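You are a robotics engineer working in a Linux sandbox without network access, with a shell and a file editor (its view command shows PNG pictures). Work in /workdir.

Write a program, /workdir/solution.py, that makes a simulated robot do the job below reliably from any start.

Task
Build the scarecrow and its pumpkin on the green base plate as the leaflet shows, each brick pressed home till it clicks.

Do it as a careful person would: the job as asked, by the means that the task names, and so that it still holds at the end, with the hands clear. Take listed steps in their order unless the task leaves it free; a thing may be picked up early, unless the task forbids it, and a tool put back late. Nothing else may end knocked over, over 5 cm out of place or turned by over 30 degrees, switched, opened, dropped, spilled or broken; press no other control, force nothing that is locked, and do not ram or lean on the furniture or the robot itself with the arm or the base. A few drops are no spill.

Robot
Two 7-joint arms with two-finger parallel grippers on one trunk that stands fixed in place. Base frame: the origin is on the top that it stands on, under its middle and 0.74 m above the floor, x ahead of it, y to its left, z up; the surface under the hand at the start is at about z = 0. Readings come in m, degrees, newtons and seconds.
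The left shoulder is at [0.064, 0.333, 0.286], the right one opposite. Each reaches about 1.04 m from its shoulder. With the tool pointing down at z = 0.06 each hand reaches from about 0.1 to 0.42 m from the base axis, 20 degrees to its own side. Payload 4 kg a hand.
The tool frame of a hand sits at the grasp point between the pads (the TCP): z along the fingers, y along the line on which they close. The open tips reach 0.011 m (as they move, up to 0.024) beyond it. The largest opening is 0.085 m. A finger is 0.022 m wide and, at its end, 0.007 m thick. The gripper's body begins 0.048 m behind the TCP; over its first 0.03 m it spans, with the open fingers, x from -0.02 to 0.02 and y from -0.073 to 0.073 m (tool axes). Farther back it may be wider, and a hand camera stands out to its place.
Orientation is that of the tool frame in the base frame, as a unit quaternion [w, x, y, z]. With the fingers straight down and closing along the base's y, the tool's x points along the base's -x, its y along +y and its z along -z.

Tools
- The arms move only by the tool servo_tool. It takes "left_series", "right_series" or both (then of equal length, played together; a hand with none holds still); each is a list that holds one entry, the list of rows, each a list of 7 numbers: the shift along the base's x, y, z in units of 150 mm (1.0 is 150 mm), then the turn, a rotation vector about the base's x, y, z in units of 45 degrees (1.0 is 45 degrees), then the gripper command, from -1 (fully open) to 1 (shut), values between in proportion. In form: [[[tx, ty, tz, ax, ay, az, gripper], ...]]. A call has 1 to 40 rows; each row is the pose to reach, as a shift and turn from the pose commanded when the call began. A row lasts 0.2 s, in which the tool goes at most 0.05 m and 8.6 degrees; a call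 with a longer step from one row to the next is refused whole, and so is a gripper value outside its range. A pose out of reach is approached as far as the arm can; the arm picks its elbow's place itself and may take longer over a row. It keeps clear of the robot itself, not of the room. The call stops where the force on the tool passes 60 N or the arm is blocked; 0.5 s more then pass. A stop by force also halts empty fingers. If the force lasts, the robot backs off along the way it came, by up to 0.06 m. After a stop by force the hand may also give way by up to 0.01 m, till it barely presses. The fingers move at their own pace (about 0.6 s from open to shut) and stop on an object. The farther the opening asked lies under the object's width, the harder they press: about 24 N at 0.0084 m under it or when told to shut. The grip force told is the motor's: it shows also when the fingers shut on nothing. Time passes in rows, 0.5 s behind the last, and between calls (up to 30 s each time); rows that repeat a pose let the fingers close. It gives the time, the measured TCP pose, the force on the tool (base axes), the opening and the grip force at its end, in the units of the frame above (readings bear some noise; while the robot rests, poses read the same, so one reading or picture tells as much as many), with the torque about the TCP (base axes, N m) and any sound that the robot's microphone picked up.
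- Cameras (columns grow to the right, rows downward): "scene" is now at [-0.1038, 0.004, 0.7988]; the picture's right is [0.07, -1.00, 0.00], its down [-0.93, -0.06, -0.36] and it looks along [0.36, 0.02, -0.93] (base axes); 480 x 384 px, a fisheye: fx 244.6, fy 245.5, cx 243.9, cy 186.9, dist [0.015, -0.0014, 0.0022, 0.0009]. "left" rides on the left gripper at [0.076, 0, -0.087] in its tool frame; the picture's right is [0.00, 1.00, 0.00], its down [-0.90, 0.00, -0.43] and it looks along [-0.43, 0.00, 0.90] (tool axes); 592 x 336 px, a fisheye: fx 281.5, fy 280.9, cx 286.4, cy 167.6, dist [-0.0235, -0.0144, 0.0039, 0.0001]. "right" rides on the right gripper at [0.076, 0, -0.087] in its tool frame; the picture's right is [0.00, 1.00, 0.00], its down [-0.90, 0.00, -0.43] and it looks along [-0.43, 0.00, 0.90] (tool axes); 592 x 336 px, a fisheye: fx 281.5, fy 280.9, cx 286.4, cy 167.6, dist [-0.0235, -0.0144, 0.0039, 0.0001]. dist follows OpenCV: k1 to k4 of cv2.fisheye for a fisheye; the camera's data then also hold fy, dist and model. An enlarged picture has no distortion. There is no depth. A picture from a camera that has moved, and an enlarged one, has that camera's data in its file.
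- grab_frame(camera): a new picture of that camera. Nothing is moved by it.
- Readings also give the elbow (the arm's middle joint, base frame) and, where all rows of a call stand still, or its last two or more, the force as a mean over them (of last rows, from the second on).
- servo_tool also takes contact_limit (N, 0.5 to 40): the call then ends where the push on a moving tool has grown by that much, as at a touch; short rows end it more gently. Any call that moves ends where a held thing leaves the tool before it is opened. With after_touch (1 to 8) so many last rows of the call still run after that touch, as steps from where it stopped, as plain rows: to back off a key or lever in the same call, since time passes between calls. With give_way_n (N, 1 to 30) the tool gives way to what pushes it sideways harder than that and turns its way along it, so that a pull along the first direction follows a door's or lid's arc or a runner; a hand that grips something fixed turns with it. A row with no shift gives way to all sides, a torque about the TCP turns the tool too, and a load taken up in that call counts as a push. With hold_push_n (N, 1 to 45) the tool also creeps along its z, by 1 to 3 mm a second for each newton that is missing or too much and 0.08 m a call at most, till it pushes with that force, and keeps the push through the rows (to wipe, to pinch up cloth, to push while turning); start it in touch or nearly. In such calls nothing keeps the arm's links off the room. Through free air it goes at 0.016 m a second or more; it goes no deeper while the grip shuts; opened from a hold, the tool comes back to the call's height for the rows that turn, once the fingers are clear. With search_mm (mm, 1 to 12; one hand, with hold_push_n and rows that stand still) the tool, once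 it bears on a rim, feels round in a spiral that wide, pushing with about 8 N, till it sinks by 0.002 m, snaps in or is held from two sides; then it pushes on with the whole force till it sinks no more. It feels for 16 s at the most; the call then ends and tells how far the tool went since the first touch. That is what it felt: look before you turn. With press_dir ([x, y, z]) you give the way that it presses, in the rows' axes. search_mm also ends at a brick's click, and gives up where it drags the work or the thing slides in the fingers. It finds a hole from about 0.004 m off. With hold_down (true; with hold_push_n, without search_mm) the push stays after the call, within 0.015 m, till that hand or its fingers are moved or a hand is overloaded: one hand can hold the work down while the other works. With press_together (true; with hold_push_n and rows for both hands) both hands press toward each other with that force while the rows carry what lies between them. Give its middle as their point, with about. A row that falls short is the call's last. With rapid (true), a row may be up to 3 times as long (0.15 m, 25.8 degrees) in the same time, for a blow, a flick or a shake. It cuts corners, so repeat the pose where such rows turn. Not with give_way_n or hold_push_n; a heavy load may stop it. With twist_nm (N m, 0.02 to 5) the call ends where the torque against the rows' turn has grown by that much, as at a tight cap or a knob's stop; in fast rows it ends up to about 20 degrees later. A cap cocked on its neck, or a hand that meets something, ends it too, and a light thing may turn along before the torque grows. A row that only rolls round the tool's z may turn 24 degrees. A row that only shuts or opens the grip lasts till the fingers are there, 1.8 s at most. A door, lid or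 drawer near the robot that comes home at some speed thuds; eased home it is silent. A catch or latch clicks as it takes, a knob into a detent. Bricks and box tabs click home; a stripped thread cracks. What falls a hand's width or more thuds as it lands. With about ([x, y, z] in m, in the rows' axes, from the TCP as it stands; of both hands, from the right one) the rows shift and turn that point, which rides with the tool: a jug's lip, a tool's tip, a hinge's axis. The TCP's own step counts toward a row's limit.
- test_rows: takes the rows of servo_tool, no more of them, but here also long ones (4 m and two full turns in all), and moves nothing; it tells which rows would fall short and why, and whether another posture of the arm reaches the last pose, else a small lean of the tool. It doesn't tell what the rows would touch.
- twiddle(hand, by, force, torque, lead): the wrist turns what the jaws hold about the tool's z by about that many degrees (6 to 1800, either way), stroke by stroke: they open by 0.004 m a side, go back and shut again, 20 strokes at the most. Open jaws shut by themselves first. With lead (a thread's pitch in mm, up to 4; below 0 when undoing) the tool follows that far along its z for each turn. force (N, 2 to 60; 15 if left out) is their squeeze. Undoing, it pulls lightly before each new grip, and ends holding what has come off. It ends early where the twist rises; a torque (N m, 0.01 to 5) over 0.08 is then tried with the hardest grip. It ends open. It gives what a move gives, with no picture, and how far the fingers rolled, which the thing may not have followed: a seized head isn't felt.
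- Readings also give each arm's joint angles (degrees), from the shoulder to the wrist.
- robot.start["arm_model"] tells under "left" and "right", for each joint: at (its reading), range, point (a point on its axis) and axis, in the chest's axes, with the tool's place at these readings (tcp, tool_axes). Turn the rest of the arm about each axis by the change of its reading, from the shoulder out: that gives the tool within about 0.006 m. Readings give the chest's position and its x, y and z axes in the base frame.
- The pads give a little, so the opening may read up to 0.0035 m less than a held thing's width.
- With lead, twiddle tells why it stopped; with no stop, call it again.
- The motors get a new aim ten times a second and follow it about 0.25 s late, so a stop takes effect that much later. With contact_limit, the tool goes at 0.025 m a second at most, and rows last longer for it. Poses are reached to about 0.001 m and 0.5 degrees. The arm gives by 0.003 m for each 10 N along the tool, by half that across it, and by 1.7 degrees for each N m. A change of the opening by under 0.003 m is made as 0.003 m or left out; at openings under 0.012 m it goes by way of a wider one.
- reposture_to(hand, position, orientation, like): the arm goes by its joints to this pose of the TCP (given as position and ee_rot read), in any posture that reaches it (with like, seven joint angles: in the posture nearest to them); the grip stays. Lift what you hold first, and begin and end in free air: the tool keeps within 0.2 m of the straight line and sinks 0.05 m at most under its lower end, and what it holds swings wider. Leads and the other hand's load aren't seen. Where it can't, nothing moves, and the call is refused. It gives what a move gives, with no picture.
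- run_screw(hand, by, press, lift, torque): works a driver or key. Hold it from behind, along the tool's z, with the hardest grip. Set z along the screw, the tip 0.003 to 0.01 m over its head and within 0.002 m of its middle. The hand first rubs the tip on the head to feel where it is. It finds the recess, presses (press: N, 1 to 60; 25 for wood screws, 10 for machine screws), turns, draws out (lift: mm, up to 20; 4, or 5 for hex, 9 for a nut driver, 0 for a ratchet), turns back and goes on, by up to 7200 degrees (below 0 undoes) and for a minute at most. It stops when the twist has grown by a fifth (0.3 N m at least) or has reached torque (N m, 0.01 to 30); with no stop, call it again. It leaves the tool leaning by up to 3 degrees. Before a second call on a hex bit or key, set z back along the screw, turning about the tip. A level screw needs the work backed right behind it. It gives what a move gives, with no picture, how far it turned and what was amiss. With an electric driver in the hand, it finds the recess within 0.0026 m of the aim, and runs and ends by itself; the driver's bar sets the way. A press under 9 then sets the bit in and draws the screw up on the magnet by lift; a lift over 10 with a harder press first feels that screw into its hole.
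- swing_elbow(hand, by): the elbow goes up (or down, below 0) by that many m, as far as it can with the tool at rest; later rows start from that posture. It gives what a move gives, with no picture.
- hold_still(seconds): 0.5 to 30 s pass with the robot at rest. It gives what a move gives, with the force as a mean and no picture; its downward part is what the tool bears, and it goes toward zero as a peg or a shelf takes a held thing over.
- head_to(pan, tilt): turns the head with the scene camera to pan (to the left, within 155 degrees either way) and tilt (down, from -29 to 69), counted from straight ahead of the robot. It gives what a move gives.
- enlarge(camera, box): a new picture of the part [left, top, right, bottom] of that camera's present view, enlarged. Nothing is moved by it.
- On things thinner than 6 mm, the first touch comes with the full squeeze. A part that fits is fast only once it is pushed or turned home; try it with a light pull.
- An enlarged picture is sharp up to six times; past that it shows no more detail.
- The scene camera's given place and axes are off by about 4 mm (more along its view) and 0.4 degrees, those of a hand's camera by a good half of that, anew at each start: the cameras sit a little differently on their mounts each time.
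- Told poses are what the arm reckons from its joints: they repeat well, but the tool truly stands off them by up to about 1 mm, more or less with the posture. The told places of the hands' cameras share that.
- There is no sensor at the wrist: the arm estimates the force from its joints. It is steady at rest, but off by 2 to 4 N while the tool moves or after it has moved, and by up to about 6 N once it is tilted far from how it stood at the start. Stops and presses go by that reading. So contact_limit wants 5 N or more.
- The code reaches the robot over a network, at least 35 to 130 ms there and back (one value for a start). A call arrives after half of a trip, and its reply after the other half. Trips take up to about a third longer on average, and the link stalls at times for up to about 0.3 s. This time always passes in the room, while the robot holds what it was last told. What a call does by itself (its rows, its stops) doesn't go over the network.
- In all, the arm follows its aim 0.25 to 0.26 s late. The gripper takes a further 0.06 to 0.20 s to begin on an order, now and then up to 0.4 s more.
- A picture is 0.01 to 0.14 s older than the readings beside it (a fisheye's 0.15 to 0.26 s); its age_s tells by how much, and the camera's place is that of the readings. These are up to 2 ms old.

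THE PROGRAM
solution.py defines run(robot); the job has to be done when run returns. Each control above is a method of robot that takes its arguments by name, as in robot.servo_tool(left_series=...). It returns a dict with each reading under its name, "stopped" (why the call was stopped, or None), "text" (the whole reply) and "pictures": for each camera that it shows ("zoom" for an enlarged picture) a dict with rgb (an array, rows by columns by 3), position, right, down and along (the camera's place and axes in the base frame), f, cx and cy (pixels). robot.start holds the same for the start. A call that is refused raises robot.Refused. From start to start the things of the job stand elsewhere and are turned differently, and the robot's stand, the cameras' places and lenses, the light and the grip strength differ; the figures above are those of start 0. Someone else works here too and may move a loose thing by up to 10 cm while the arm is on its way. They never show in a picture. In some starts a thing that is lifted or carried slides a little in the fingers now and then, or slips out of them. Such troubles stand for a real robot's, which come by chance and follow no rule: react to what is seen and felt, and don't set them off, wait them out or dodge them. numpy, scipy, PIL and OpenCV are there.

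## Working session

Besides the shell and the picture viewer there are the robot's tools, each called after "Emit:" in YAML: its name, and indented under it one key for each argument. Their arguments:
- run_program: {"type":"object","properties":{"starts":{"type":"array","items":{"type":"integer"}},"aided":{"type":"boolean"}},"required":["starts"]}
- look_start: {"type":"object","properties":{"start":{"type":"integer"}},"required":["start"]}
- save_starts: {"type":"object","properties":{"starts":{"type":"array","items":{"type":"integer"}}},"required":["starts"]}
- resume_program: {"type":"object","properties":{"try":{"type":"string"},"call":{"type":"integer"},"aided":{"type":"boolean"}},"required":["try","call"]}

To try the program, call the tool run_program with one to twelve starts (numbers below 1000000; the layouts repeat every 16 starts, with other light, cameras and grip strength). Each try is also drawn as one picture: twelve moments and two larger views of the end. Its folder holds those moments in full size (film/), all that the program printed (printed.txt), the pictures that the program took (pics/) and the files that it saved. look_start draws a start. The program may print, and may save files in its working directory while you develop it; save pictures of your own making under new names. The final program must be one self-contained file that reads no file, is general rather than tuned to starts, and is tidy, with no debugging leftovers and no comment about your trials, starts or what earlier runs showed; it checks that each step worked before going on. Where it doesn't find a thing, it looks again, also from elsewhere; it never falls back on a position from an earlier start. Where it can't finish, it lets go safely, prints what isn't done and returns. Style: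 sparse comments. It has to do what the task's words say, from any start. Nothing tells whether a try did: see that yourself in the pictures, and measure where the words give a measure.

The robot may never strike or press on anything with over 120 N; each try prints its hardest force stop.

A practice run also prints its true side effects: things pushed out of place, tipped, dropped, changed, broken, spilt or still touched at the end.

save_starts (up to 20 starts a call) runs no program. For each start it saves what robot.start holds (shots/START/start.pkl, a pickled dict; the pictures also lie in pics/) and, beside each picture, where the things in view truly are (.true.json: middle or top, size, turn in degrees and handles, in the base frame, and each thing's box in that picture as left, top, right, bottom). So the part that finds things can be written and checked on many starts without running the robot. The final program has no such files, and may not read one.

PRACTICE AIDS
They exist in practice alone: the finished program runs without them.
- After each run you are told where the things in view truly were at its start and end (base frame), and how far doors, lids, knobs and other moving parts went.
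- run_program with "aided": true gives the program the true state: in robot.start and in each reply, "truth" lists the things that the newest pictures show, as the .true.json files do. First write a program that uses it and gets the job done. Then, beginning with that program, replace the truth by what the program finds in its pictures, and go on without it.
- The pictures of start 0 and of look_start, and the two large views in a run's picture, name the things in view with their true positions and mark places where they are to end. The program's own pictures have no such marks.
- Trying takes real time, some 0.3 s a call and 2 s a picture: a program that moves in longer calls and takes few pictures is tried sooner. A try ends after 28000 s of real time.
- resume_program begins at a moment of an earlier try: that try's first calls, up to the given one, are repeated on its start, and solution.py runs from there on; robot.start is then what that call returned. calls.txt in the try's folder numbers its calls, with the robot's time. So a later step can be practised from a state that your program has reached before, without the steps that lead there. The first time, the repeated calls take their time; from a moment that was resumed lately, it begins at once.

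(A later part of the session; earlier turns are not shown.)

```bash
cd /workdir && cat src/40_world.py src/50_planning.py
```

```text
# ---------------------------------------------------------------- the table and what is on it

class Step:
    """A brick of the leaflet: its middle in studs from the plate's middle, and the height it stands at."""

    def __init__(self, name, kind, across, back, height, angle=0):
        self.name, self.kind = name, kind
        self.seat = shift(across * PITCH, back * PITCH, height + kind.height) @ turn(Z, angle)


STEPS = [
    Step("left boot", FOOT, -2, 0.5, 0, 90),
    Step("right boot", FOOT, 2, 0.5, 0, 90),
    Step("left leg", LEG, -2, 1, BRICK_HEIGHT),
    Step("right leg", LEG, 2, 1, BRICK_HEIGHT),
    Step("hips", HIPS, 0, 1, 2 * BRICK_HEIGHT),
    Step("chest", CHEST, 0, 1, 3 * BRICK_HEIGHT),
    Step("arms", ARMS, 0, 1, 4 * BRICK_HEIGHT),
    Step("left hand", HAND, -3, 1, 5 * BRICK_HEIGHT),
    Step("right hand", HAND, 3, 1, 5 * BRICK_HEIGHT),
    Step("head", ROUND, 0, 1, 5 * BRICK_HEIGHT),
    Step("brim", BRIM, 0, 1, 6 * BRICK_HEIGHT),
    Step("hat", HAT, 0, 1, 6 * BRICK_HEIGHT + PLATE_HEIGHT),
    Step("pumpkin", ROUND, 0, -2, 0),
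]

TABLE = block((-2, 2), (-2, 2), (-1, 0))
BOARD, TUB = (Solid(shift(z=size[2] / 2), np.array(size) / 2) for size in (BOARD_SIZE, BIN_SIZE))
BIN = [TUB, TUB.grown([-0.035, -0.035, 0.025])]
LEAFLET = [Solid(SHEET @ shift(z=-0.03), (LEAFLET_WIDTH / 2, SHEET_LENGTH / 2, 0.03)),
           block((-LEAFLET_WIDTH / 2, LEAFLET_WIDTH / 2), (0.03, 0.13), (0, LEAFLET_HEIGHT / 2))]
MAST = [rod((0, 0, 0), (0, 0, 0.06), 0.052), block((-0.12, 0.072), (-0.027, 0.027), (0.055, 0.115)),
        rod((0, 0, 0.1), (-0.125, 0, 0.66), 0.022)]


class World:
    def __init__(self, shoulders):
        self.plate = self.board = self.table = self.leaflet = self.bin = None
        self.built, self.loose = [], []
        self.trunk = list(MAST)
        for shoulder in shoulders:
            self.trunk += [rod(shoulder * [1, 1, 0], shoulder, 0.05), rod(shoulder - 0.06 * Z, shoulder + 0.05 * Z, 0.072)]

    def structure(self):
        """The plate with the bricks that are on it, in the plate's frame."""
        parts = [BASE.shape] + [step.kind.shape.placed(step.seat) for step in self.built]
        return Shape(np.vstack([part.edges for part in parts]), [s for part in parts for s in part.solids])

    def tower(self):
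        return [step.kind.hull.placed(self.plate @ step.seat) for step in self.built]

    def top(self):
        return self.plate[2, 3] + STUD_HEIGHT + max([0] + [step.seat[2, 3] for step in self.built])

    def furniture(self):
        solids = [] if self.leaflet is None else [s.placed(self.leaflet) for s in LEAFLET]
        return solids + ([] if self.bin is None else [s.placed(self.bin) for s in BIN])

    def ground(self):
        return [TABLE] + ([] if self.board is None else [BOARD.grown([0.003, 0.003, 0]).placed(self.board)])

    def things(self, but=None):
        solids = self.trunk + [s.grown(0.004) for s in self.furniture()]
        if self.plate is not None:
            solids += [BASE.hull.placed(self.plate)] + self.tower()
        return solids + [brick.solid for brick in self.loose if brick is not but]

    def solids(self, but=None):
        return self.ground() + self.things(but)

    def off_board(self, point):
        """How far a point is beyond the board's edge; below zero on the board."""
        if self.board is None:
            return np.inf
        return (np.abs(apply(inverse(self.board), point))[..., :2] - BOARD.half[:2]).max(-1)

    def floor(self, point):
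        return BOARD_SIZE[2] if self.off_board(point) < 0 else 0.0

    def free_spots(self, brick):
        """Places on the board with the most room round them."""
        grid = np.mgrid[-0.28:0.29:0.035, -0.06:0.07:0.03, BOARD_SIZE[2]:1].reshape(3, -1).T
        points = apply(self.board, grid)
        room = np.min([solid.distance(points + 0.01 * Z) for solid in self.things(brick)], 0)
        room = np.minimum(room, 0.03 - self.off_board(points)) - brick.kind.radius
        return [(point, min(space, 0.05)) for point, space in zip(points, room) if space > 0.02]

    def nudge(self, offset):
        """Shifts all that the head camera placed."""
        for name in ("board", "leaflet", "bin"):
            if getattr(self, name) is not None:
                setattr(self, name, pose(offset) @ getattr(self, name))
        for brick in self.loose:
            brick.frame = pose(offset) @ brick.frame


# ---------------------------------------------------------------- choosing grasps

LOOKING_DISTANCE = 0.075
RELEASE_GAP = 0.004
SEATING_TILTS = (0, -10, 10, -18, 18, -25, 25, -32, 32)
AXES = np.vstack([np.eye(3), -np.eye(3)])


def upward(kind, frame):
    """The direction in the brick that points up."""
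    up = AXES[(AXES @ frame[2, :3]).argmax()]
    return unit(frame[2, :3] * [1, 1, 0]) if kind.cylinder and not up[2] else up


def extent(solid, direction):
    if solid.cylinder:
        return np.hypot(*direction[:2]) * solid.half[0] + abs(direction[2]) * solid.half[2]
    return np.abs(direction) @ solid.half


class Grasp:
    """The tool's pose in the brick's frame, and the fingers' opening on the way there."""

    def __init__(self, tool, width, opening, cost):
        self.tool, self.width, self.opening, self.cost = tool, width, opening, cost


def grasps(kind, frame, tilts):
    up = upward(kind, frame)
    box = kind.body if up[2] > 0 else kind.hull
    if kind.cylinder:
        closings = [turn(Z, a)[:3, 0] for a in range(0, 360, 15)] if up[2] else [np.cross(up, Z), np.cross(Z, up)]
    else:
        closings = [axis for axis in AXES if not axis @ up]
    height = 2 * extent(box, up)
    depths = {height - 0.0012: 0} if height < 0.012 else {min(height - 0.006, 0.024): 0, min(height - 0.0105, 0.018): 0.6}
    for closing in closings:
        width, along = 2 * extent(box, closing), np.cross(up, closing)
        spare = extent(box, along) - 0.01
        offsets = [0.0] + [s * d for d in (0.006, 0.016, 0.032, 0.048) if d < spare and not kind.cylinder for s in (1, -1)]
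        for tilt, offset, depth, space in itertools.product(tilts, offsets, depths, (0.008, 0.0035)):
            matrix = np.c_[along, closing, -up] @ turn(Y, tilt)[:3, :3]
            slope = abs(np.sin(np.radians(tilt)))
            if width + 2 * space > FULL_OPENING or depth - 0.011 * slope < 0.001:
                continue
            tip = box.frame[:3, 3] + along * (offset + 0.007 * matrix[:, 2] @ along)
            tip = tip + up * (height / 2 - depth + 0.011 * slope)
            cost = abs(tilt) * (0.15 if height < 0.012 else 0.04) + 120 * abs(offset) + depths[depth]
            cost += 20 * max(width - 0.032, 0) + (0.5 if space < 0.005 else 0)
            yield Grasp(pose(tip - matrix[:, 2] * tip_reach(width), matrix), width, width + 2 * space, cost)


def cargo_skin(kind, grasp):
    return np.vstack([hand_skin(grasp.width), apply(inverse(grasp.tool), kind.skin)])


def lifted(tool):
    return shift(z=0.025) @ tool @ shift(z=-0.025)


class Goal:
    """Where a brick is to go; with no step it is only put down."""

    def __init__(self, frame, step=None, cost=0.0):
        self.frame, self.step, self.cost = frame, step, cost


class Plan:
    def __init__(self, arm, brick, grasp, goal, cost):
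        self.arm, self.brick, self.grasp, self.goal, self.cost = arm, brick, grasp, goal, cost
        self.tool = brick.frame @ grasp.tool
        self.approach = self.tool @ shift(z=-LOOKING_DISTANCE)


class Planner:
    def __init__(self, world):
        self.world = world
        self.barred = []

    def above(self, goal, kind, held):
        """The tool's pose from which a held brick goes straight down to its goal."""
        rise = 0.045
        if goal.step:
            rise = max(rise, self.world.top() + 0.025 + kind.height - goal.frame[2, 3])
        return shift(z=rise) @ goal.frame @ inverse(held)

    def strain(self, arm, tool):
        """A cost for working near the ends of the arm's reach."""
        stretch = arm.chain.stretch(tool)
        if not 0.25 < stretch < 0.726 or any(a is arm and gap(tool, t)[0] < 0.03 and gap(tool, t)[1] < 12 for a, t in self.barred):
            return np.inf
        return 12 * max(stretch - 0.64, 0) + 12 * max(0.3 - stretch, 0)

    def arrival(self, arm, target, opening, solids):
        """The joints with which the empty hand gets to a pose, or None."""
        if gap(arm.aim, target)[0] < 0.05 and gap(arm.aim, target)[1] < 20:
            start, joints = arm.aim, arm.joints
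        else:
            start, joints = arm.chain.perch(target)
        route = next(arm.chain.routes(joints, start, target, hand_skin(opening), solids), None)
        return route and route[1]

    def delivery(self, arm, joints, start, kind, grasp, goal, solids):
        """Whether a held brick can be brought to its goal."""
        tool, above = goal.frame @ grasp.tool, self.above(goal, kind, inverse(grasp.tool))
        routes = arm.chain.routes(joints, start, above, cargo_skin(kind, grasp), solids)
        return any(arm.chain.track(end, straight(above, shift(z=-0.008) @ tool)) for _, end in itertools.islice(routes, 3))

    def best_goal(self, arm, joints, start, kind, grasp, goals, solids):
        options = []
        for goal in goals:
            tool = goal.frame @ grasp.tool
            options.append((goal.cost + self.strain(arm, tool) + 0.003 * gap(tool, start)[1], goal, tool))
        tries = 0
        for cost, goal, tool in sorted(options, key=lambda option: option[0]):
            if np.isinf(cost) or tries == 3:
                break
            opening = grasp.width + 2 * RELEASE_GAP
            if all(hand_room(shift(z=z) @ tool, opening, solids) > 0.0005 for z in (0, 0.02, 0.05, 0.09)):
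                tries += 1
                if self.delivery(arm, joints, start, kind, grasp, goal, solids):
                    return cost, goal
        return np.inf, None

    def plan(self, brick, arms, goals, tilts, limit=np.inf):
        """The cheapest way to pick a brick and bring it to one of goals(grasp), or None."""
        things, ground = self.world.things(brick), self.world.ground()
        options = []
        for grasp, arm in itertools.product(grasps(brick.kind, brick.frame, tilts), arms):
            tool = brick.frame @ grasp.tool
            cost = grasp.cost + self.strain(arm, tool) + (0.4 if arm.parked else 0)
            if gap(arm.aim, tool)[0] < 0.13:
                cost += min(0.02 * gap(arm.aim, tool)[1], 0.7)
            options.append((cost, arm, grasp, tool))
        best, tries = None, 0
        for cost, arm, grasp, tool in sorted(options, key=lambda option: option[0]):
            if cost >= limit or tries == 60:
                break
            room = min(hand_room(tool @ shift(z=-back), grasp.opening, things) for back in (0, 0.012, 0.03))
            cost += 400 * max(0.005 - room, 0)
            if room < 0.0005 or cost >= limit or hand_room(tool, grasp.width + 0.006, ground) < 0.0003 \
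                    or hand_room(tool, grasp.opening, ground) < 0.0003:
                continue
            ends = [goal for goal in goals(grasp) if np.isfinite(self.strain(arm, goal.frame @ grasp.tool))
                    and hand_room(goal.frame @ grasp.tool, grasp.width + 2 * RELEASE_GAP, ground + things) > 0.0005]
            if not ends:
                continue
            tries += 1
            approach = tool @ shift(z=-LOOKING_DISTANCE)
            joints = self.arrival(arm, approach, grasp.opening, self.world.solids())
            result = joints is not None and arm.chain.track(joints, straight(approach, tool) + straight(tool, lifted(tool)))
            if result:
                more, goal = self.best_goal(arm, result[0], lifted(tool), brick.kind, grasp, ends, ground + things)
                if cost + more < limit:
                    limit = cost + more
                    best = Plan(arm, brick, grasp, goal, limit)
                    limit -= 0.15
        return best

    def seats(self, step):
        return [Goal(self.world.plate @ step.seat @ turn(Z, angle), step) for angle in step.kind.turns]

    def resting_places(self, brick, arms):
        """A few free points on the board that both the given arms and the building arm reach well."""
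        def merit(spot):
            point, room = spot
            reach = min(abs(arm.chain.polar(point)[0] - 0.45) for arm in arms)
            return 20 * room - 6 * max(reach - 0.1, 0) - 2 * apart(point, self.world.plate[:3, 3])
        chosen = []
        for point, _ in sorted(self.world.free_spots(brick), key=merit, reverse=True):
            if len(chosen) < 4 and all(np.linalg.norm(point - other) > 0.06 for other in chosen):
                chosen.append(point)
        return chosen

    def put_downs(self, brick, attitude, points):
        return [Goal(resting(brick.kind, turn(Z, yaw) @ attitude, point, point[2]), cost=0.2 * k)
                for k, point in enumerate(points) for yaw in range(0, 360, 60)]

    def toward(self, step, brick, arms):
        """The next move that gets a brick nearer to its seat: straight there, or to a better place first."""
        seats = self.seats(step)
        return self.plan(brick, arms, lambda grasp: seats, SEATING_TILTS, limit=3.5) or self.aside(brick, arms)

    def aside(self, brick, arms):
        goals = self.put_downs(brick, np.eye(4), self.resting_places(brick, arms))
        return self.plan(brick, arms, lambda grasp: goals, (0, -12, 12, -24, 24, -34, 34, -44, 44))

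    def choose_facing(self, arms):
        """The plate looks the same both ways round: take the way in which the pumpkin is easiest to set."""
        world, step = self.world, STEPS[-1]
        loose, world.loose, world.built = world.loose, [], STEPS[:-1]
        options = []
        for plate in (world.plate, world.plate @ turn(Z, 180)):
            world.plate = plate
            stand_in = Brick(step.kind, None)
            stand_in.frame = resting(step.kind, np.eye(4), self.resting_places(stand_in, arms)[0], BOARD_SIZE[2])
            plan = self.plan(stand_in, arms, lambda grasp: self.seats(step), SEATING_TILTS)
            options.append((plan.cost if plan else np.inf, plate))
        world.plate, world.loose, world.built = min(options, key=lambda option: option[0])[1], loose, []
        return [round(o[0], 1) for o in options]  #D

    def boxed_in(self, brick, arms):
        """Whether the scarecrow, once it has grown, will be in the way of picking this brick."""
        world = self.world
        if apart(brick.middle, world.plate[:3, 3]) > 0.2:
            return False
        built, loose = world.built, world.loose
        last = max(k for k, step in enumerate(STEPS) if step.kind is brick.kind)
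        world.built, world.loose = STEPS[:last], [brick]
        plan = self.toward(STEPS[last], brick, arms)
        world.built, world.loose = built, loose
        return plan is None or plan.cost > 2.4

    def viewpoints(self, arm, point, distance, lowest, unlike=None):
        """Tool poses from which the hand's camera sees a point, the easiest first."""
        solids = self.world.solids()
        walls = self.world.trunk + self.world.furniture()
        options = []
        for yaw, tilt in itertools.product(range(0, 360, 30), (0, -20, 20, -40, 35)):
            attitude = turn(Z, yaw) @ DOWN @ turn(Y, tilt)
            tool = pose(point - apply(attitude @ CAMERA_MOUNT, distance * Z)) @ attitude
            roll = wrap(yaw + 180 - arm.chain.polar(tool[:3, 3])[1])
            if tool[2, 3] > lowest and (unlike is None or gap(tool, unlike)[1] > 110):
                options.append((self.strain(arm, tool) + 0.03 * abs(tilt) + 0.006 * abs(abs(roll) - 60), tool))
        for cost, tool in sorted(options, key=lambda option: option[0]):
            eye = apply(tool, CAMERA_MOUNT[:3, 3])
            if np.isfinite(cost) and hand_room(tool, FULL_OPENING, solids) > 0.015 \
                    and hidden(disc(point, 0.03), eye, walls).mean() < 0.3 \
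                    and self.arrival(arm, tool, FULL_OPENING, solids) is not None:
                yield tool
```

```bash
cd /workdir && cat src/60_crew.py src/70_job.py
```

```text
# ---------------------------------------------------------------- getting about and looking round

PARKING_AZIMUTH = 135


def fit_twice(view, shape, guess, reach=0.003):
    slack = (0.006, 0.006, 0.006, 5, 5, 5)
    return Fit(view, shape, Fit(view, shape, guess, slack, reach).frame, slack, 0.0008)


def agreement(fit):
    return min(fit.support[EDGE], fit.support[HOLE])


class Crew:
    """The two arms and the three cameras, and what they know of the table."""

    def __init__(self, robot):
        self.robot = robot
        self.arms = [Arm(robot, "left"), Arm(robot, "right")]
        self.head, self.head_frame = Lens(robot, "scene"), None
        self.world = World([arm.chain.shoulder for arm in self.arms])
        self.planner = Planner(self.world)

    def move(self, arm, target, skin=None):
        skin = hand_skin(arm.opening) if skin is None else skin
        routes = arm.chain.routes(arm.joints, arm.aim, target, skin, self.world.solids())
        for path, _ in itertools.islice(routes, 5):
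            if arm.can_follow(path):
                return arm.go(path + path[-1:])
        raise NoWay(f"no way for the {arm.name} arm")

    def rise(self, arm):
        if arm.aim[2, 3] < SAFE_HEIGHT - 0.005:
            target = arm.chain.raised(arm.aim, SAFE_HEIGHT, straighten=True)
            try:
                self.move(arm, target)
            except NoWay:
                back = arm.aim @ shift(z=-0.05)
                arm.follow(straight(arm.aim, back) + straight(back, target))

    def park(self, arm):
        if not arm.parked:
            self.rise(arm)
            azimuth = PARKING_AZIMUTH * np.sign(arm.chain.shoulder[1])
            arm.reposture(*arm.chain.perch(pose(arm.chain.at(0.5, azimuth, 0)) @ turn(Z, azimuth - 180) @ DOWN))
            arm.parked = True

    def bring(self, arm, target):
        """Takes an empty hand to a pose, with the other arm out of the way."""
        for other in self.arms:
            if other is not arm:
                self.park(other)
        if gap(arm.aim, target)[0] < 0.05 and gap(arm.aim, target)[1] < 20:
            with contextlib.suppress(NoWay):
                return self.move(arm, target)
        self.rise(arm)
        arm.reposture(*arm.chain.perch(target))
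        try:
            self.move(arm, target)
        except NoWay:
            self.planner.barred.append((arm, target))
            raise

    def bring_to_view(self, arm, point, distance, lowest=0.08, unlike=None):
        arm.opening = FULL_OPENING
        for tool in itertools.islice(self.planner.viewpoints(arm, point, distance, lowest, unlike), 4):
            with contextlib.suppress(NoWay):
                self.bring(arm, tool)
                return
        raise NoWay(f"the {arm.name} hand finds no place to look from")

    def learn_white(self, lens, view):
        world = self.world
        points = apply(world.board, np.mgrid[-0.31:0.31:0.01, -0.09:0.09:0.01, BOARD_SIZE[2]:1].reshape(3, -1).T)
        points = points[view.shows(points) & ~hidden(points, view.eye, [s.grown(0.008) for s in world.things()])]
        if len(points) > 20:
            colours = view.colours(points)
            lens.white = view.white = np.median(colours[colours.sum(1) >= np.percentile(colours.sum(1), 40)], 0)

    def fit_structure(self, view, guess, radius):
        """The plate with what is built on it, near a guess or else within a radius of it; None if not seen."""
        shape = self.world.structure()
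        fits = [fit_twice(view, shape, guess)]
        for height in (0, -0.006, 0.006):
            if max(map(agreement, fits)) > 0.55:
                break
            plate = locate(view, BASE, guess[:3, 3], radius, lambda point: BOARD_SIZE[2] + height)
            if plate:
                frame = BASE.nearest_twin(plate.frame, guess)
                fits += [fit_twice(view, shape, frame @ turn(Z, t)) for t in ((0, 180) if self.world.built else (0,))]
        best = max(fits, key=agreement)
        if len(fits) > 1 or agreement(best) < .6: note("structure", len(fits), best.support[:2], best.shown)  #D
        return best if agreement(best) > 0.4 else None

    def look_at_structure(self, arm, unlike=None):
        """Looks at the plate from above with an empty hand."""
        world = self.world
        height = world.top() - world.plate[2, 3]
        self.bring_to_view(arm, world.plate[:3, 3] + 0.6 * height * Z, 0.2 + 0.45 * height, world.top() + 0.045, unlike)
        view = arm.look(np.vstack([s.grown(0.012).corners() for s in [BASE.hull.placed(world.plate)] + world.tower()]))
        if arm.lens.white is None:
            view.white = self.head.white
            self.learn_white(arm.lens, view)
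        fit = self.fit_structure(view, world.plate, 0.04)
        if fit is None:
            raise Missing("the plate is not where it was")
        return fit

    def calibrate(self, arm):
        """Finds how a hand's camera sits on its mount, from two looks at the plate."""
        world = self.world
        first = self.look_at_structure(arm)
        second = self.look_at_structure(arm, unlike=arm.aim)
        seen = [(fit.view.frame, inverse(fit.view.frame) @ fit.frame) for fit in (first, second)]
        flat = world.off_board(apply(first.frame, BASE.body.corners())).max() < 0.03

        def plate_at(x):
            return shift(*x[6:8], BOARD_SIZE[2] + PLATE_HEIGHT + x[8]) @ turn(Z, x[9])

        def errors(x):
            weights = np.array([4e-4, 4e-4, 4e-4, 0.004, 0.004, 0.003]) * (1 if flat else [1, 1, 1, 20, 20, 1])
            misses = [difference(camera @ moved(np.eye(4), x[:6]) @ plate, plate_at(x)) / weights for camera, plate in seen]
            return np.r_[np.ravel(misses), x[:3] / [0.003, 0.003, 0.005], x[3:6] / 0.005, x[8] / (1e-4 if flat else 0.003)]

        start = np.r_[np.zeros(6), first.frame[:2, 3], 0, heading(first.frame)]
        result = least_squares(errors, start, x_scale=[1e-3] * 9 + [0.1])
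        note("calibration", arm.name, result.x[:3] * 1e3, np.degrees(result.x[3:6]), "worst", np.abs(result.fun).max(), first.support[:2], second.support[:2], arm.lens.white)  #D
        if np.abs(result.fun).max() > 6:
            world.plate = level(second.frame, world.plate[2, 3])
            raise Trouble("the two looks at the plate disagree")
        arm.lens.correction = moved(np.eye(4), result.x[:6])
        offset = (plate_at(result.x) - world.plate)[:3, 3] * [1, 1, 0]
        if not any(other.calibrated for other in self.arms) and np.linalg.norm(offset) < 0.02:
            world.nudge(offset)
            self.head.correction = inverse(self.head_frame) @ pose(offset) @ self.head_frame
        world.plate, arm.calibrated = plate_at(result.x), True

    def head_view(self, points):
        view = self.head.picture(self.head_frame, points)[0]
        arms = self.world.trunk[len(MAST):] + [solid for arm in self.arms for solid in arm.body()]
        view.screens = MAST + [solid.grown(-0.25 * solid.half.min()) for solid in arms]
        return view

    def survey(self):
        """Parks the arms and goes over the whole table with the head camera."""
        world = self.world
        for arm in self.arms:
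            self.park(arm)
        if self.head_frame is None:
            self.robot.head_to(pan=0, tilt=68.5)
            self.head_frame = camera_frame(self.robot.grab_frame(camera="scene")["pictures"]["scene"])
        wide = self.head_view(disc((0.3, 0, 0), 1.0))
        self.find_furniture(wide)
        centres = np.array([(x, y, 0.0) for x in (0.2, 0.62) for y in (-0.57, -0.19, 0.19, 0.57)])
        tiles = [self.head_view(disc(centre, 0.27)) for centre in centres]
        for tile in tiles:
            tile.screens += [s.grown(0.003) for s in world.furniture()]
        self.find_plate(tiles)
        found = []
        for k, tile in enumerate(tiles):
            tile.screens += [s.grown(0.004) for s in world.tower()]
            found += bricks_in(tile, KINDS[1:], world.floor, lambda p: apart(centres, p).argmin() == k and self.in_reach(p))
        out_of_sight = [b for b in world.loose if hidden(b.solid.corners(), wide.eye, tiles[0].screens).mean() > 0.3]
        world.loose = []
        self.merge([self.levelled(brick) for brick in found] + out_of_sight)
        note_stock(world)  #D

    def in_reach(self, point):
        return point[0] > -0.03 and self.world.table.distance(point) < 0

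    def find_furniture(self, view):
        world = self.world
        board, score = find_pale(view, board_probes, 180, lambda places: np.abs(places[:, 1]) < 0.6)
        note("board", board[:2, 3] * 1e3, heading(board), score)  #D
        if score > 0.2:
            world.board = board
        if world.board is None:
            raise Missing("the board is not in sight")
        self.learn_white(self.head, view)
        world.table = find_table(view, BOARD.placed(world.board))

        def beside_board(places):
            return (world.table.distance(places) < 0.02) & (world.off_board(places) > 0.07)

        world.leaflet = world.bin = None
        for name, probes, period in (("leaflet", leaflet_probes, 360), ("bin", bin_probes, 180)):
            frame, score = find_pale(view, probes, period, beside_board)
            note(name, frame[:2, 3] * 1e3, heading(frame), score)  #D
            if score > 0.2:
                setattr(world, name, frame)
                view.screens = view.screens + world.furniture()

    def find_plate(self, tiles):
        world, seen = self.world, []
        for tile in tiles:
            for point in coloured_spots(tile, "green")[:1]:
                if self.in_reach(point) and tile.contains(tile.project(disc(point, 0.04))).all():
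                    plate = locate(tile, BASE, point, BASE.radius, lambda p: BOARD_SIZE[2])
                    if plate:
                        seen.append((plate.merit, plate.frame, tile))
        if not seen:
            raise Missing("the plate is not in sight")
        _, frame, tile = max(seen, key=lambda entry: entry[0])
        frame = level(frame, BOARD_SIZE[2] + PLATE_HEIGHT)
        if world.plate is not None:
            frame = BASE.nearest_twin(frame, world.plate)
            if world.built and gap(frame, world.plate)[1] > 10:
                frame = max(frame, frame @ turn(Z, 180), key=lambda f: Fit(tile, world.structure(), f, [0.003] * 3 + [2] * 3).support[EDGE])
        if world.plate is None or gap(frame, world.plate)[0] > 0.008 or gap(frame, world.plate)[1] > 3:
            world.plate = frame

    def levelled(self, brick):
        """From afar, tilts are trusted only at the board's edge."""
        edge = self.world.off_board(brick.solid.corners())
        if lean(brick.frame) < 45 and (edge.min() > 0.003 or edge.max() < 0):
            attitude = turn(Z, heading(brick.frame))
            brick.frame = resting(brick.kind, attitude, brick.middle, self.world.floor(brick.middle))
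        return brick

    def merge(self, bricks):
        """Adds bricks to those known; of two in one place the one that was seen better stays."""
        kept = []
        for brick in sorted(bricks + self.world.loose, key=lambda b: -b.merit):
            if all(min(brick.solid.distance(b.middle), b.solid.distance(brick.middle)) > 0.004 for b in kept):
                kept.append(brick)
        self.world.loose = kept

    def take_stock(self, arm, point, radius):
        """Takes a picture with a hand's camera and brings the bricks within a radius of a point up to date."""
        world = self.world
        view = arm.look(np.vstack([disc(point + z * Z, radius) for z in (-0.01, 0.02)]))
        view.screens += world.trunk + [s.grown(0.002) for s in world.tower() + world.furniture()]
        found = bricks_in(view, KINDS[1:], world.floor, lambda p: apart(p, point) < radius)
        found = [brick for brick in found if brick.merit > 0.45]
        for brick in found:
            if view.shows(brick.solid.corners()).mean() > 0.7:
                brick.merit += 1
        world.loose = [b for b in world.loose if not view.shows(b.solid.grown(0.005).corners()).all()
                       or apart(b.middle, point) > radius - 0.015]
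        for brick in world.loose:
            brick.merit = min(brick.merit, 0.99)
        self.merge(found)
        return found

    def blind_spots(self):
        """Points on the table that the head camera cannot see, nearest to the board first."""
        world = self.world
        grid = np.mgrid[0.02:0.95:0.02, -0.8:0.8:0.02, 0.012:1].reshape(3, -1).T
        solids = world.trunk + world.furniture() + world.tower()
        screens = solids + [s for arm in self.arms if arm.parked for s in arm.body()]
        free = np.min([s.distance(grid) for s in solids], 0) > 0.015
        points = grid[free & hidden(grid, self.head_frame[:3, 3], screens) & (world.off_board(grid) < 0.2)]
        return points[np.argsort(world.off_board(points))]

    def search(self, kind):
        """Looks with the hands' cameras, first where the head camera cannot see, until a brick of a kind shows."""
        world = self.world
        for arm in self.arms:
            self.park(arm)
        everywhere = np.mgrid[0.1:0.95:0.05, -0.8:0.8:0.05, 0.012:1].reshape(3, -1).T
        everywhere = everywhere[np.argsort(world.off_board(everywhere))]
        points = np.vstack([self.blind_spots(), everywhere[world.off_board(everywhere) < 0.2]])
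        while len(points) and not any(brick.kind is kind for brick in world.loose):
            near = points[apart(points, points[0]) < 0.12]
            point = near[:60].mean(0)
            points = points[apart(points, point) > 0.09][1:]
            for arm in sorted(self.arms, key=lambda a: abs(a.chain.polar(point)[0] - 0.4) - 0.1 * a.calibrated):
                with contextlib.suppress(NoWay):
                    self.ready(arm)
                    self.bring_to_view(arm, point, 0.3)
                    found = self.take_stock(arm, point, 0.15)
                    note("search", point * 1e3, [b.kind.name for b in found])  #D
                    break

    def ready(self, arm):
        if not arm.calibrated:
            self.calibrate(arm)


# ---------------------------------------------------------------- building

PRESS_FORCE = 21


class Load:
    """A brick in a hand; held is its pose in the tool's frame."""

    def __init__(self, arm, kind, grasp):
        self.arm, self.kind, self.grasp, self.held = arm, kind, grasp, inverse(grasp.tool)

    def check(self):
        if abs(self.arm.width - self.grasp.width) > 0.005:
            raise Missing(f"the {self.kind.name} is not between the fingers")

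    def skin(self):
        return np.vstack([hand_skin(self.grasp.width), apply(self.held, self.kind.skin)])


class Job(Crew):
    def pick(self, plan, replan):
        """Looks at a brick from close by, and takes it. Returns the plan as it then stands, and the load."""
        arm, kind = plan.arm, plan.brick.kind
        for _ in range(4):
            arm.opening = max(plan.grasp.opening, 0.06)
            self.bring(arm, plan.approach)
            point = plan.brick.middle
            found = [b for b in self.take_stock(arm, point, kind.radius + 0.035) if b.kind is kind and b in self.world.loose]
            if not found:
                self.world.loose = [b for b in self.world.loose if b is not plan.brick]
                raise Missing(f"the {kind.name} is not where it was")
            brick = min(found, key=lambda b: apart(b.middle, point))
            note("  seen", (brick.middle - point) * 1e3, "z", brick.solid.corners()[:, 2].min() * 1e3, "lean", lean(brick.frame), "merit", brick.merit)  #D
            plan = replan(brick, [arm])
            if plan is None:
                raise Trouble(f"the {arm.name} hand cannot take the {kind.name}")
            note_plan(plan)  #D
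            distance, angle = gap(plan.approach, arm.aim)
            if distance < 0.025 and angle < 15 and brick.merit > 1:
                break
        arm.opening = plan.grasp.opening
        near = plan.tool @ shift(z=-0.028)
        path = straight(arm.aim, plan.approach) + straight(plan.approach, near)
        if not arm.can_follow(path + [plan.tool]):
            self.planner.barred.append((arm, plan.tool))
            raise NoWay(f"the {arm.name} hand does not get to the {kind.name}")
        arm.go(path)
        if arm.follow(straight(near, plan.tool, 0.005), contact_limit=8) and gap(arm.tool, plan.tool)[0] > 0.002:
            arm.follow(straight(arm.aim, plan.approach))
            raise Trouble(f"the fingers met something at the {kind.name}")
        arm.grip(0)
        load = Load(arm, kind, plan.grasp)
        try:
            load.check()
        except Missing:
            arm.grip(plan.grasp.opening)
            arm.follow(straight(arm.aim, plan.approach))
            raise Trouble(f"the fingers missed the {kind.name}")
        self.world.loose.remove(brick)
        arm.go(straight(arm.aim, lifted(plan.tool), 0.02))
        load.check()
        return plan, load

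    def sight(self, load, seat):
        """One picture of the held brick over the structure. Returns the step that takes the brick to its seat."""
        world, arm, kind = self.world, load.arm, load.kind
        load.check()
        brick = kind.hull.placed(arm.tool @ load.held)
        below = kind.hull.placed(world.plate @ seat).grown(0.016)
        view = arm.look(np.vstack([brick.grown(0.006).corners(), below.corners(), disc(world.plate[:3, 3], 0.05)]))
        held = self.fit_held(view, load)
        view.screens = view.screens + [kind.hull.placed(held.frame).grown(0.0005)]
        structure = self.fit_structure(view, world.plate, 0.06)
        if structure is None:
            raise Missing("the plate is not where it was")
        note_sight(world, load, seat, view, held, structure)  #D
        world.plate, load.held = structure.frame, inverse(view.tool) @ held.frame
        return view.tool

    def fit_held(self, view, load):
        guess = view.tool @ load.held
        best = fit_twice(view, load.kind.shape, guess, 0.002)
        slides = itertools.product((0, -0.004, 0.004, -0.008, 0.008), (0, 0.004, -0.004, 0.008), (0, -8, 8, -18, 18))
        for x, z, pitch in sorted(slides, key=lambda s: abs(s[0]) + abs(s[1]) + 0.0004 * abs(s[2]))[1:]:
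            if merit_of(load.kind, best) > 0.6:
                break
            about = view.tool @ shift(z=0.015)
            fit = fit_twice(view, load.kind.shape, about @ shift(x, 0, z) @ turn(Y, pitch) @ inverse(about) @ guess, 0.002)
            best = max(best, fit, key=lambda f: merit_of(load.kind, f))
        return best

    def aim_at(self, load, seat, seen_tool, rise):
        """The pose to command so that the held brick comes to stand that much over its seat."""
        wanted = self.world.plate @ shift(z=rise) @ seat @ inverse(load.held)
        return moved(load.arm.aim, difference(wanted, seen_tool))

    def press(self, arm, force):
        return arm.follow([arm.aim] * 12, hold_push_n=force, press_dir=[0.0, 0.0, -1.0])

    def set_brick(self, load, goal):
        world, arm, kind = self.world, load.arm, load.kind
        seat = inverse(world.plate) @ goal.frame
        self.move(arm, self.planner.above(goal, kind, load.held), load.skin())
        tool = self.sight(load, seat)
        target = self.aim_at(load, seat, tool, 0.008)
        over = shift(z=arm.aim[2, 3] - target[2, 3]) @ target
        near = shift(z=0.008) @ target
        arm.go(straight(arm.aim, over) + straight(over, near) + straight(near, target, 0.003) + [target])
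        arm.clicks = 0
        for _ in range(5):
            tool = self.sight(load, seat)
            miss = inverse(world.plate @ seat) @ tool @ load.held
            if miss[2, 3] < 0.0025:
                break
            target = self.aim_at(load, seat, tool, STUD_HEIGHT + 0.001)
            over = shift(z=0.006) @ target
            arm.go([shift(z=0.003) @ arm.aim, over] + straight(over, target, 0.003))
            self.press(arm, PRESS_FORCE)
        arm.grip(load.grasp.width + 2 * RELEASE_GAP)
        top = self.planner.above(goal, kind, load.held)
        arm.go(straight(arm.aim, shift(z=top[2, 3] - arm.aim[2, 3]) @ arm.aim))
        note("  clicks", arm.clicks)  #D
        if arm.clicks < (2 if kind is HIPS else 1):
            self.press_from_above(arm, goal, load)
        world.built.append(goal.step)

    def press_from_above(self, arm, goal, load):
        world = self.world
        high = arm.aim
        arm.grip(0)
        for x in ((-0.032, 0.032) if load.kind is HIPS else (0,)):
            point = apply(world.plate @ goal.step.seat, [x, 0, STUD_HEIGHT + 0.008])
            tool = pose(point, high[:3, :3]) @ shift(z=-tip_reach(0))
            arm.go(straight(arm.aim, shift(z=0.02) @ tool) + straight(shift(z=0.02) @ tool, tool))
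            for force in (30, 44):
                self.press(arm, force)
            arm.go(straight(arm.aim, shift(z=0.02) @ tool))
        arm.go(straight(arm.aim, high))

    def put_down(self, load, goal):
        arm, kind = load.arm, load.kind
        above = self.planner.above(goal, kind, load.held)
        self.move(arm, above, load.skin())
        load.check()
        view = arm.look(kind.hull.placed(arm.tool @ load.held).grown(0.015).corners())
        load.held = inverse(view.tool) @ self.fit_held(view, load).frame
        tool = goal.frame @ inverse(load.held)
        near = shift(z=0.012) @ tool
        arm.go(straight(arm.aim, near))
        arm.follow(straight(near, shift(z=-0.001) @ tool, 0.003), contact_limit=6)
        arm.grip(load.grasp.width + 2 * RELEASE_GAP)
        self.world.loose.append(Brick(kind, goal.frame))
        arm.go(straight(arm.aim, lifted(arm.aim), 0.02))

    def carry_out(self, plan, replan):
        if not plan.arm.calibrated:
            return self.calibrate(plan.arm)
        plan, load = self.pick(plan, replan)
        if plan.goal.step:
            self.set_brick(load, plan.goal)
        else:
            self.put_down(load, plan.goal)

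    def advance(self, step):
        """Makes one move toward the next step of the leaflet."""
        world, planner = self.world, self.planner
        if not any(brick.kind is step.kind for brick in world.loose):
            self.search(step.kind)
        replan = functools.partial(planner.toward, step)
        plans = [plan for plan in (replan(brick, self.arms) for brick in world.loose if brick.kind is step.kind) if plan]
        if not plans:
            raise Trouble(f"no way to take a {step.kind.name}")
        plan = min(plans, key=lambda p: p.cost + (0 if p.goal.step else 3) - 4 * min(p.brick.merit, 0.6))
        note_plan(plan)  #D
        self.carry_out(plan, replan)

    def work(self):
        world = self.world
        self.survey()
        facing = self.planner.choose_facing(self.arms)
        note("facing", facing)  #D
        for step in STEPS:
            for _ in range(6):
                try:
                    self.advance(step)
                except Missing as trouble:
                    note("!!", trouble)  #D
                    self.survey()
                except Trouble as trouble:
                    note("!", trouble)  #D
                if step in world.built:
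                    break
            else:
                raise Trouble(f"the {step.name} could not be set")
        for arm in self.arms:
            self.park(arm)


def run(robot):
    robot = spy(robot)  #D
    Job(robot).work()
```

```bash
cd /workdir && cat dev/build.sh dev/common.py dev/debug.py; ls /tmp/*.py; cat /tmp/t10.py; cat /tmp/t5.py; cat /tmp/t7.py; ls runs/010_start4 runs/010_start4/pics | head -100
```

```text
#!/bin/bash
# build.sh final -> solution.py without #D lines; build.sh [extra files] -> debug build
cd /workdir
if [ "$1" = final ]; then cat src/*.py | grep -v '#D$' > solution.py; else cat src/*.py dev/debug.py "$@" > solution.py; fi
python3 -m py_compile solution.py && rm -rf __pycache__ && wc -l solution.py
import sys,glob,pickle,time,json
def load(*parts):
    g={}
    for f in sorted(glob.glob('/workdir/src/*.py')):
        if not parts or any(f.split('/')[-1].startswith(str(p)) for p in parts):
            exec(compile(open(f).read(),f,'exec'),g)
    exec(open('/workdir/dev/debug.py').read(),g)
    return g
NAMES={'green base plate':'BASE','brown two-by-three brick':'FOOT','blue two-by-two brick':'LEG','blue two-by-six brick':'HIPS','red two-by-four brick':'CHEST','red two-by-eight brick':'ARMS','yellow two-by-two brick':'HAND','orange round brick':'ROUND','black two-by-four building plate':'BRIM','black two-by-two brick':'HAT'}
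import re,os
def truth(run,when='start'):
    "parse 'truly' line kept in runs/<run>/truth.txt, else shots"
    start=int(run.split('start')[1]); out={}
    for c in ('scene','left','right'):
        t=json.load(open(f'/workdir/shots/{start%16}/pics/000_{c}.true.json')); t=t if isinstance(t,list) else t['things']
        for x in t:
            if 'size' in x: out[(x['name'],tuple(x['centre']))]=x
    return list(out.values())
def pic(g,run,n):
    f=glob.glob(f'/workdir/runs/{run}/pics/{n:03d}_*.png')[0]; c=json.load(open(f[:-3]+'json'))
    return g['View'](g['cv2'].imread(f)[...,::-1].copy(),g['camera_frame'](c),c['f'],c['cx'],c['cy'])
def draw(g,im,v,shape,frame,col=(255,255,0),k=1):
    ed=shape.seen_from(g['apply'](g['inverse'](frame),v.eye))
    for p in (v.project(g['apply'](frame,ed[:,:3]))+.5)*k-.5: g['cv2'].circle(im,(int(round(p[0])),int(round(p[1]))),0,col,-1)
def true_world(g,i):
    "World from saved truth; tilted bricks get leaned over the nearest board edge"
    import numpy as np
    class R: pass
    r=R(); r.start=pickle.load(open(f'/workdir/shots/{i}/start.pkl','rb'))
    arms=[g['Arm'](r,h) for h in('left','right')]
    w=g['World']([a.chain.shoulder for a in arms]); T=truth(f'start{i}')
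    shift,turn,Z=g['shift'],g['turn'],g['Z']
    fr=lambda x,z=0: shift(*x['centre'][:2],z)@turn(Z,x['yaw'])
    w.board=shift(.325,-.23)@turn(Z,-90); w.leaflet=shift(.57,-.23)@turn(Z,-90)
    for x in T:
        if 'board' in x['name']: w.board=fr(x)
        if 'leaflet' in x['name']: w.leaflet=fr(x)@shift(y=-.029)
        if 'green' in x['name']: w.plate=fr(x,.0154)
    w.bin=w.board@shift(.505,-.02)
    for x in T:
        if x['name'] in NAMES and 'green' not in x['name']:
            k=g[NAMES[x['name']]]; p=g['apply'](g['inverse'](w.board),x['centre'])
            j=(np.abs(p[:2])-[.33,.105]).argmax(); out=w.board[:3,j]*np.sign(p[j])
            A=turn(np.cross(Z,out),x['tilt'])@turn(Z,x['yaw'])
            w.loose.append(g['Brick'](k,g['pose'](x['centre'],A[:3,:3])@g['inverse'](k.hull.frame)))
            b=w.loose[-1]; b.frame=shift(z=x['foot_top_z'][0]-g['apply'](b.frame,k.body.corners())[:,2].min())@b.frame
    return w,arms


import time as _time
_S={'n':0,'t':0,'t0':_time.time()}
class spy:
    def __init__(s,r): s._r=r
    def __getattr__(s,k):
        v=getattr(s._r,k)
        if k in('start','Refused'): return v
        def f(**kw):
            _S['n']+=1; r=v(**kw); _S['t']=r.get('time',_S['t']); return r
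        return f
def _f(x):
    if isinstance(x,(float,np.floating)): return '%.2f'%x
    if isinstance(x,np.ndarray): return '['+' '.join(('%.2f' if abs(v)<10 else '%.0f')%v for v in x.ravel())+']'
    return str(x)
def note(*a): print('#%d %.0fs'%(_S['n'],_S['t']),*map(_f,a))
def note_reply(arm,options):
    extra=[l[:150] for l in arm.reply['text'].split('\n') if not l.startswith(('time','left_','right_','chest','head','left joints','right joints'))]
    if extra or 'hold_push_n' in options or arm.reply['stopped']: note('    >',options.get('hold_push_n',''),'F',np.array(arm.reading('wrist_force')),'z',arm.tool[2,3]*1e3,'w',arm.width*1e3,extra)
def note_plan(p): note('plan',p.arm.name,p.brick.kind.name,p.brick.middle*1e3,'->',p.goal.step.name if p.goal.step else p.goal.frame[:3,3]*1e3,'cost',p.cost,'tilt',180-lean(p.tool),'w',round(p.grasp.opening*1e3))
def note_stock(w):
    note('plate',w.plate[:3,3]*1e3,heading(w.plate))
    note(len(w.loose),'; '.join('%s %d,%d %.0f %.2f'%(b.kind.name.replace(' brick',''),*b.middle[:2]*1e3,lean(b.frame),b.merit) for b in w.loose))
def _d(a,b):
    m=inverse(b)@a; return np.r_[m[:3,3]*1e3,np.degrees(rotation_vector(m))]
def note_sight(w,load,seat,view,held,st):
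    a=inverse(view.tool)@held.frame; b=shift(z=-load.kind.height)
    d=difference(held.frame@b,st.frame@seat@b); R=view.tool[:3,:3]; x=unit(R[:,0]*[1,1,0]); M=np.array([x,np.cross(Z,x),Z])
    note('  sight miss',np.r_[M@d[:3]*1e3,np.degrees(M@d[3:])],'slid',np.round(np.array(gap(a,load.held))*[1e3,1],1),'plate',np.round(np.array(gap(st.frame,w.plate))*[1e3,1],1),'sup',held.support[:2],merit_of(load.kind,held),st.support[:2])
/tmp/k.py
/tmp/p3.py
/tmp/t.py
/tmp/t1.py
/tmp/t10.py
/tmp/t2.py
/tmp/t3.py
/tmp/t4.py
/tmp/t5.py
/tmp/t6.py
/tmp/t7.py
/tmp/t8.py
/tmp/t9.py
/tmp/v8.py
import sys; sys.path.insert(0,'/workdir/dev')
from common import *
g=load(); globals().update(g); g['note']=lambda *a: print(*map(g['_f'],a),end=' | ')
def pin(p):
    f=200.; u=(np.mgrid[0:480,0:560][::-1].transpose(1,2,0)-[280,240])/f
    r=np.linalg.norm(u,axis=2,keepdims=True)+1e-9; a=np.arctan(r); b=a*(1+sum(k*a**(2*n+2) for n,k in enumerate(p['dist'])))
    m=(u/r*b*p['f']+[p['cx'],p['cy']]).astype(np.float32)
    return View(cv2.remap(p['rgb'],m[...,0],m[...,1],cv2.INTER_LINEAR),camera_frame(p),f,280,240)
for i in sys.argv[1:]:
    class R: pass
    r=R(); r.start=pickle.load(open(f'shots/{i}/start.pkl','rb'))
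    c=Crew(r); v=pin(r.start['pictures']['scene'])
    arms=c.world.trunk[3:]+[s for a in c.arms for s in a.body()]
    v.screens=MAST+[s.grown(-.25*s.half.min()) for s in arms]
    print(i,end=' '); c.find_furniture(v); P=c.world.table.corners(); print('table',(P.min(0)[:2]*100).round(),(P.max(0)[:2]*100).round())
import sys; sys.path.insert(0,'/workdir/dev')
from common import *
g=load(); globals().update(g)
np.set_printoptions(suppress=True,precision=2,linewidth=200)
run='009_start3'; T=truth(run)
B=shift(.325,.17,0)@turn(Z,90)
board=block((-.33,.33),(-.105,.105),(0,.009)).placed(B)
floor=lambda p: .009 if board.distance(np.r_[p[:2],.005])<0 else 0
white=None
for n in (11,9,10,12,13,14,15,16):
    v=pic(g,run,n)
    if white is None: white=np.median(v.colours(board.surface(.01)[v.shows(board.surface(.01))]),0); print(white)
    v.white=white; t=time.time(); cnt=[0]
    def wanted(p): cnt[0]+=1; return p[0]<.49 and p[0]>0 and p[1]>-.2 and p[1]<.7
    F=bricks_in(v,KINDS,floor,wanted); print('tile',n,'%.1fs'%(time.time()-t),cnt)
    for b in F:
        x=min([x for x in T if x['name'] in NAMES],key=lambda x:np.linalg.norm(b.middle[:2]-x['centre'][:2]))
        m=b.kind.turns[1]
        print('  %-20s'%b.kind.name,'OK ' if g[NAMES[x['name']]] is b.kind else 'BAD',((b.solid.frame[:3,3]-x['centre'])*1e3).round(),'yaw %.0f lean %.0f/%d merit %.2f'%((heading(b.frame)-x['yaw']+m/2)%m-m/2,lean(b.frame),x['tilt'],b.merit),b.support[:3],np.array(b.hues),'%.2f'%b.shown)
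import sys; sys.path.insert(0,'/workdir/dev')
from common import *
g=load(); globals().update(g)
for i in map(int,sys.argv[1:]):
    w,arms=true_world(g,i); P=Planner(w); t=time.time(); out=[]
    for a in arms: a.parked=True; a.aim=shift(z=1)
    out.append([float(x) for x in P.choose_facing(arms)])
    for b in w.loose:
        if P.boxed_in(b,arms):
            p=P.aside(b,arms); out.append('EARLY '+b.kind.colour+(' %.1f'%p.cost if p else ' none'))
            if p: b.frame=p.goal.frame
    for st in STEPS:
        for k in range(3):
            t0=time.time()
            ps=[p for p in (P.toward(st,b,arms) for b in w.loose if b.kind is st.kind) if p]
            if not ps: out.append(st.name+':NONE'); w.built.append(st); break
            p=min(ps,key=lambda p:p.cost+(0 if p.goal.step else 3))
            for a in arms: a.parked=a is not p.arm
            tilt=180-lean(p.grasp.tool)
            out.append('%s%s%.1f%s'%(p.arm.name[0].upper(),'' if p.goal.step else '*',p.cost,'/%d'%round(tilt) if tilt>1 else '')+('(%.0fs)'%(time.time()-t0) if time.time()-t0>4 else ''))
            if p.goal.step: w.loose.remove(p.brick); w.built.append(st); break
            p.brick.frame=p.goal.frame
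    print(i,'%.0fs'%(time.time()-t),*out,flush=True)
runs/010_start4:
calls.txt
film
film.png
pics
printed.txt
solution.py

runs/010_start4/pics:
000_left.json
000_left.png
000_right.json
000_right.png
000_scene.json
000_scene.png
010_scene.json
010_scene.png
011_zoom.json
011_zoom.png
012_zoom.json
012_zoom.png
013_zoom.json
013_zoom.png
014_zoom.json
014_zoom.png
015_zoom.json
015_zoom.png
016_zoom.json
016_zoom.png
017_zoom.json
017_zoom.png
018_zoom.json
018_zoom.png
019_zoom.json
019_zoom.png
024_zoom.json
024_zoom.png
032_zoom.json
032_zoom.png
040_zoom.json
040_zoom.png
046_zoom.json
046_zoom.png
047_zoom.json
047_zoom.png
048_zoom.json
048_zoom.png
049_zoom.json
049_zoom.png
050_zoom.json
050_zoom.png
051_zoom.json
051_zoom.png
052_zoom.json
052_zoom.png
053_zoom.json
053_zoom.png
054_zoom.json
054_zoom.png
059_zoom.json
059_zoom.png
066_zoom.json
066_zoom.png
076_zoom.json
076_zoom.png
086_zoom.json
086_zoom.png
088_zoom.json
088_zoom.png
091_zoom.json
091_zoom.png
101_zoom.json
101_zoom.png
106_zoom.json
106_zoom.png
107_zoom.json
107_zoom.png
108_zoom.json
108_zoom.png
109_zoom.json
109_zoom.png
110_zoom.json
110_zoom.png
111_zoom.json
111_zoom.png
112_zoom.json
112_zoom.png
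113_zoom.json
113_zoom.png
114_zoom.json
114_zoom.png
119_zoom.json
119_zoom.png
124_zoom.json
124_zoom.png
125_zoom.json
125_zoom.png
126_zoom.json
126_zoom.png
127_zoom.json
```

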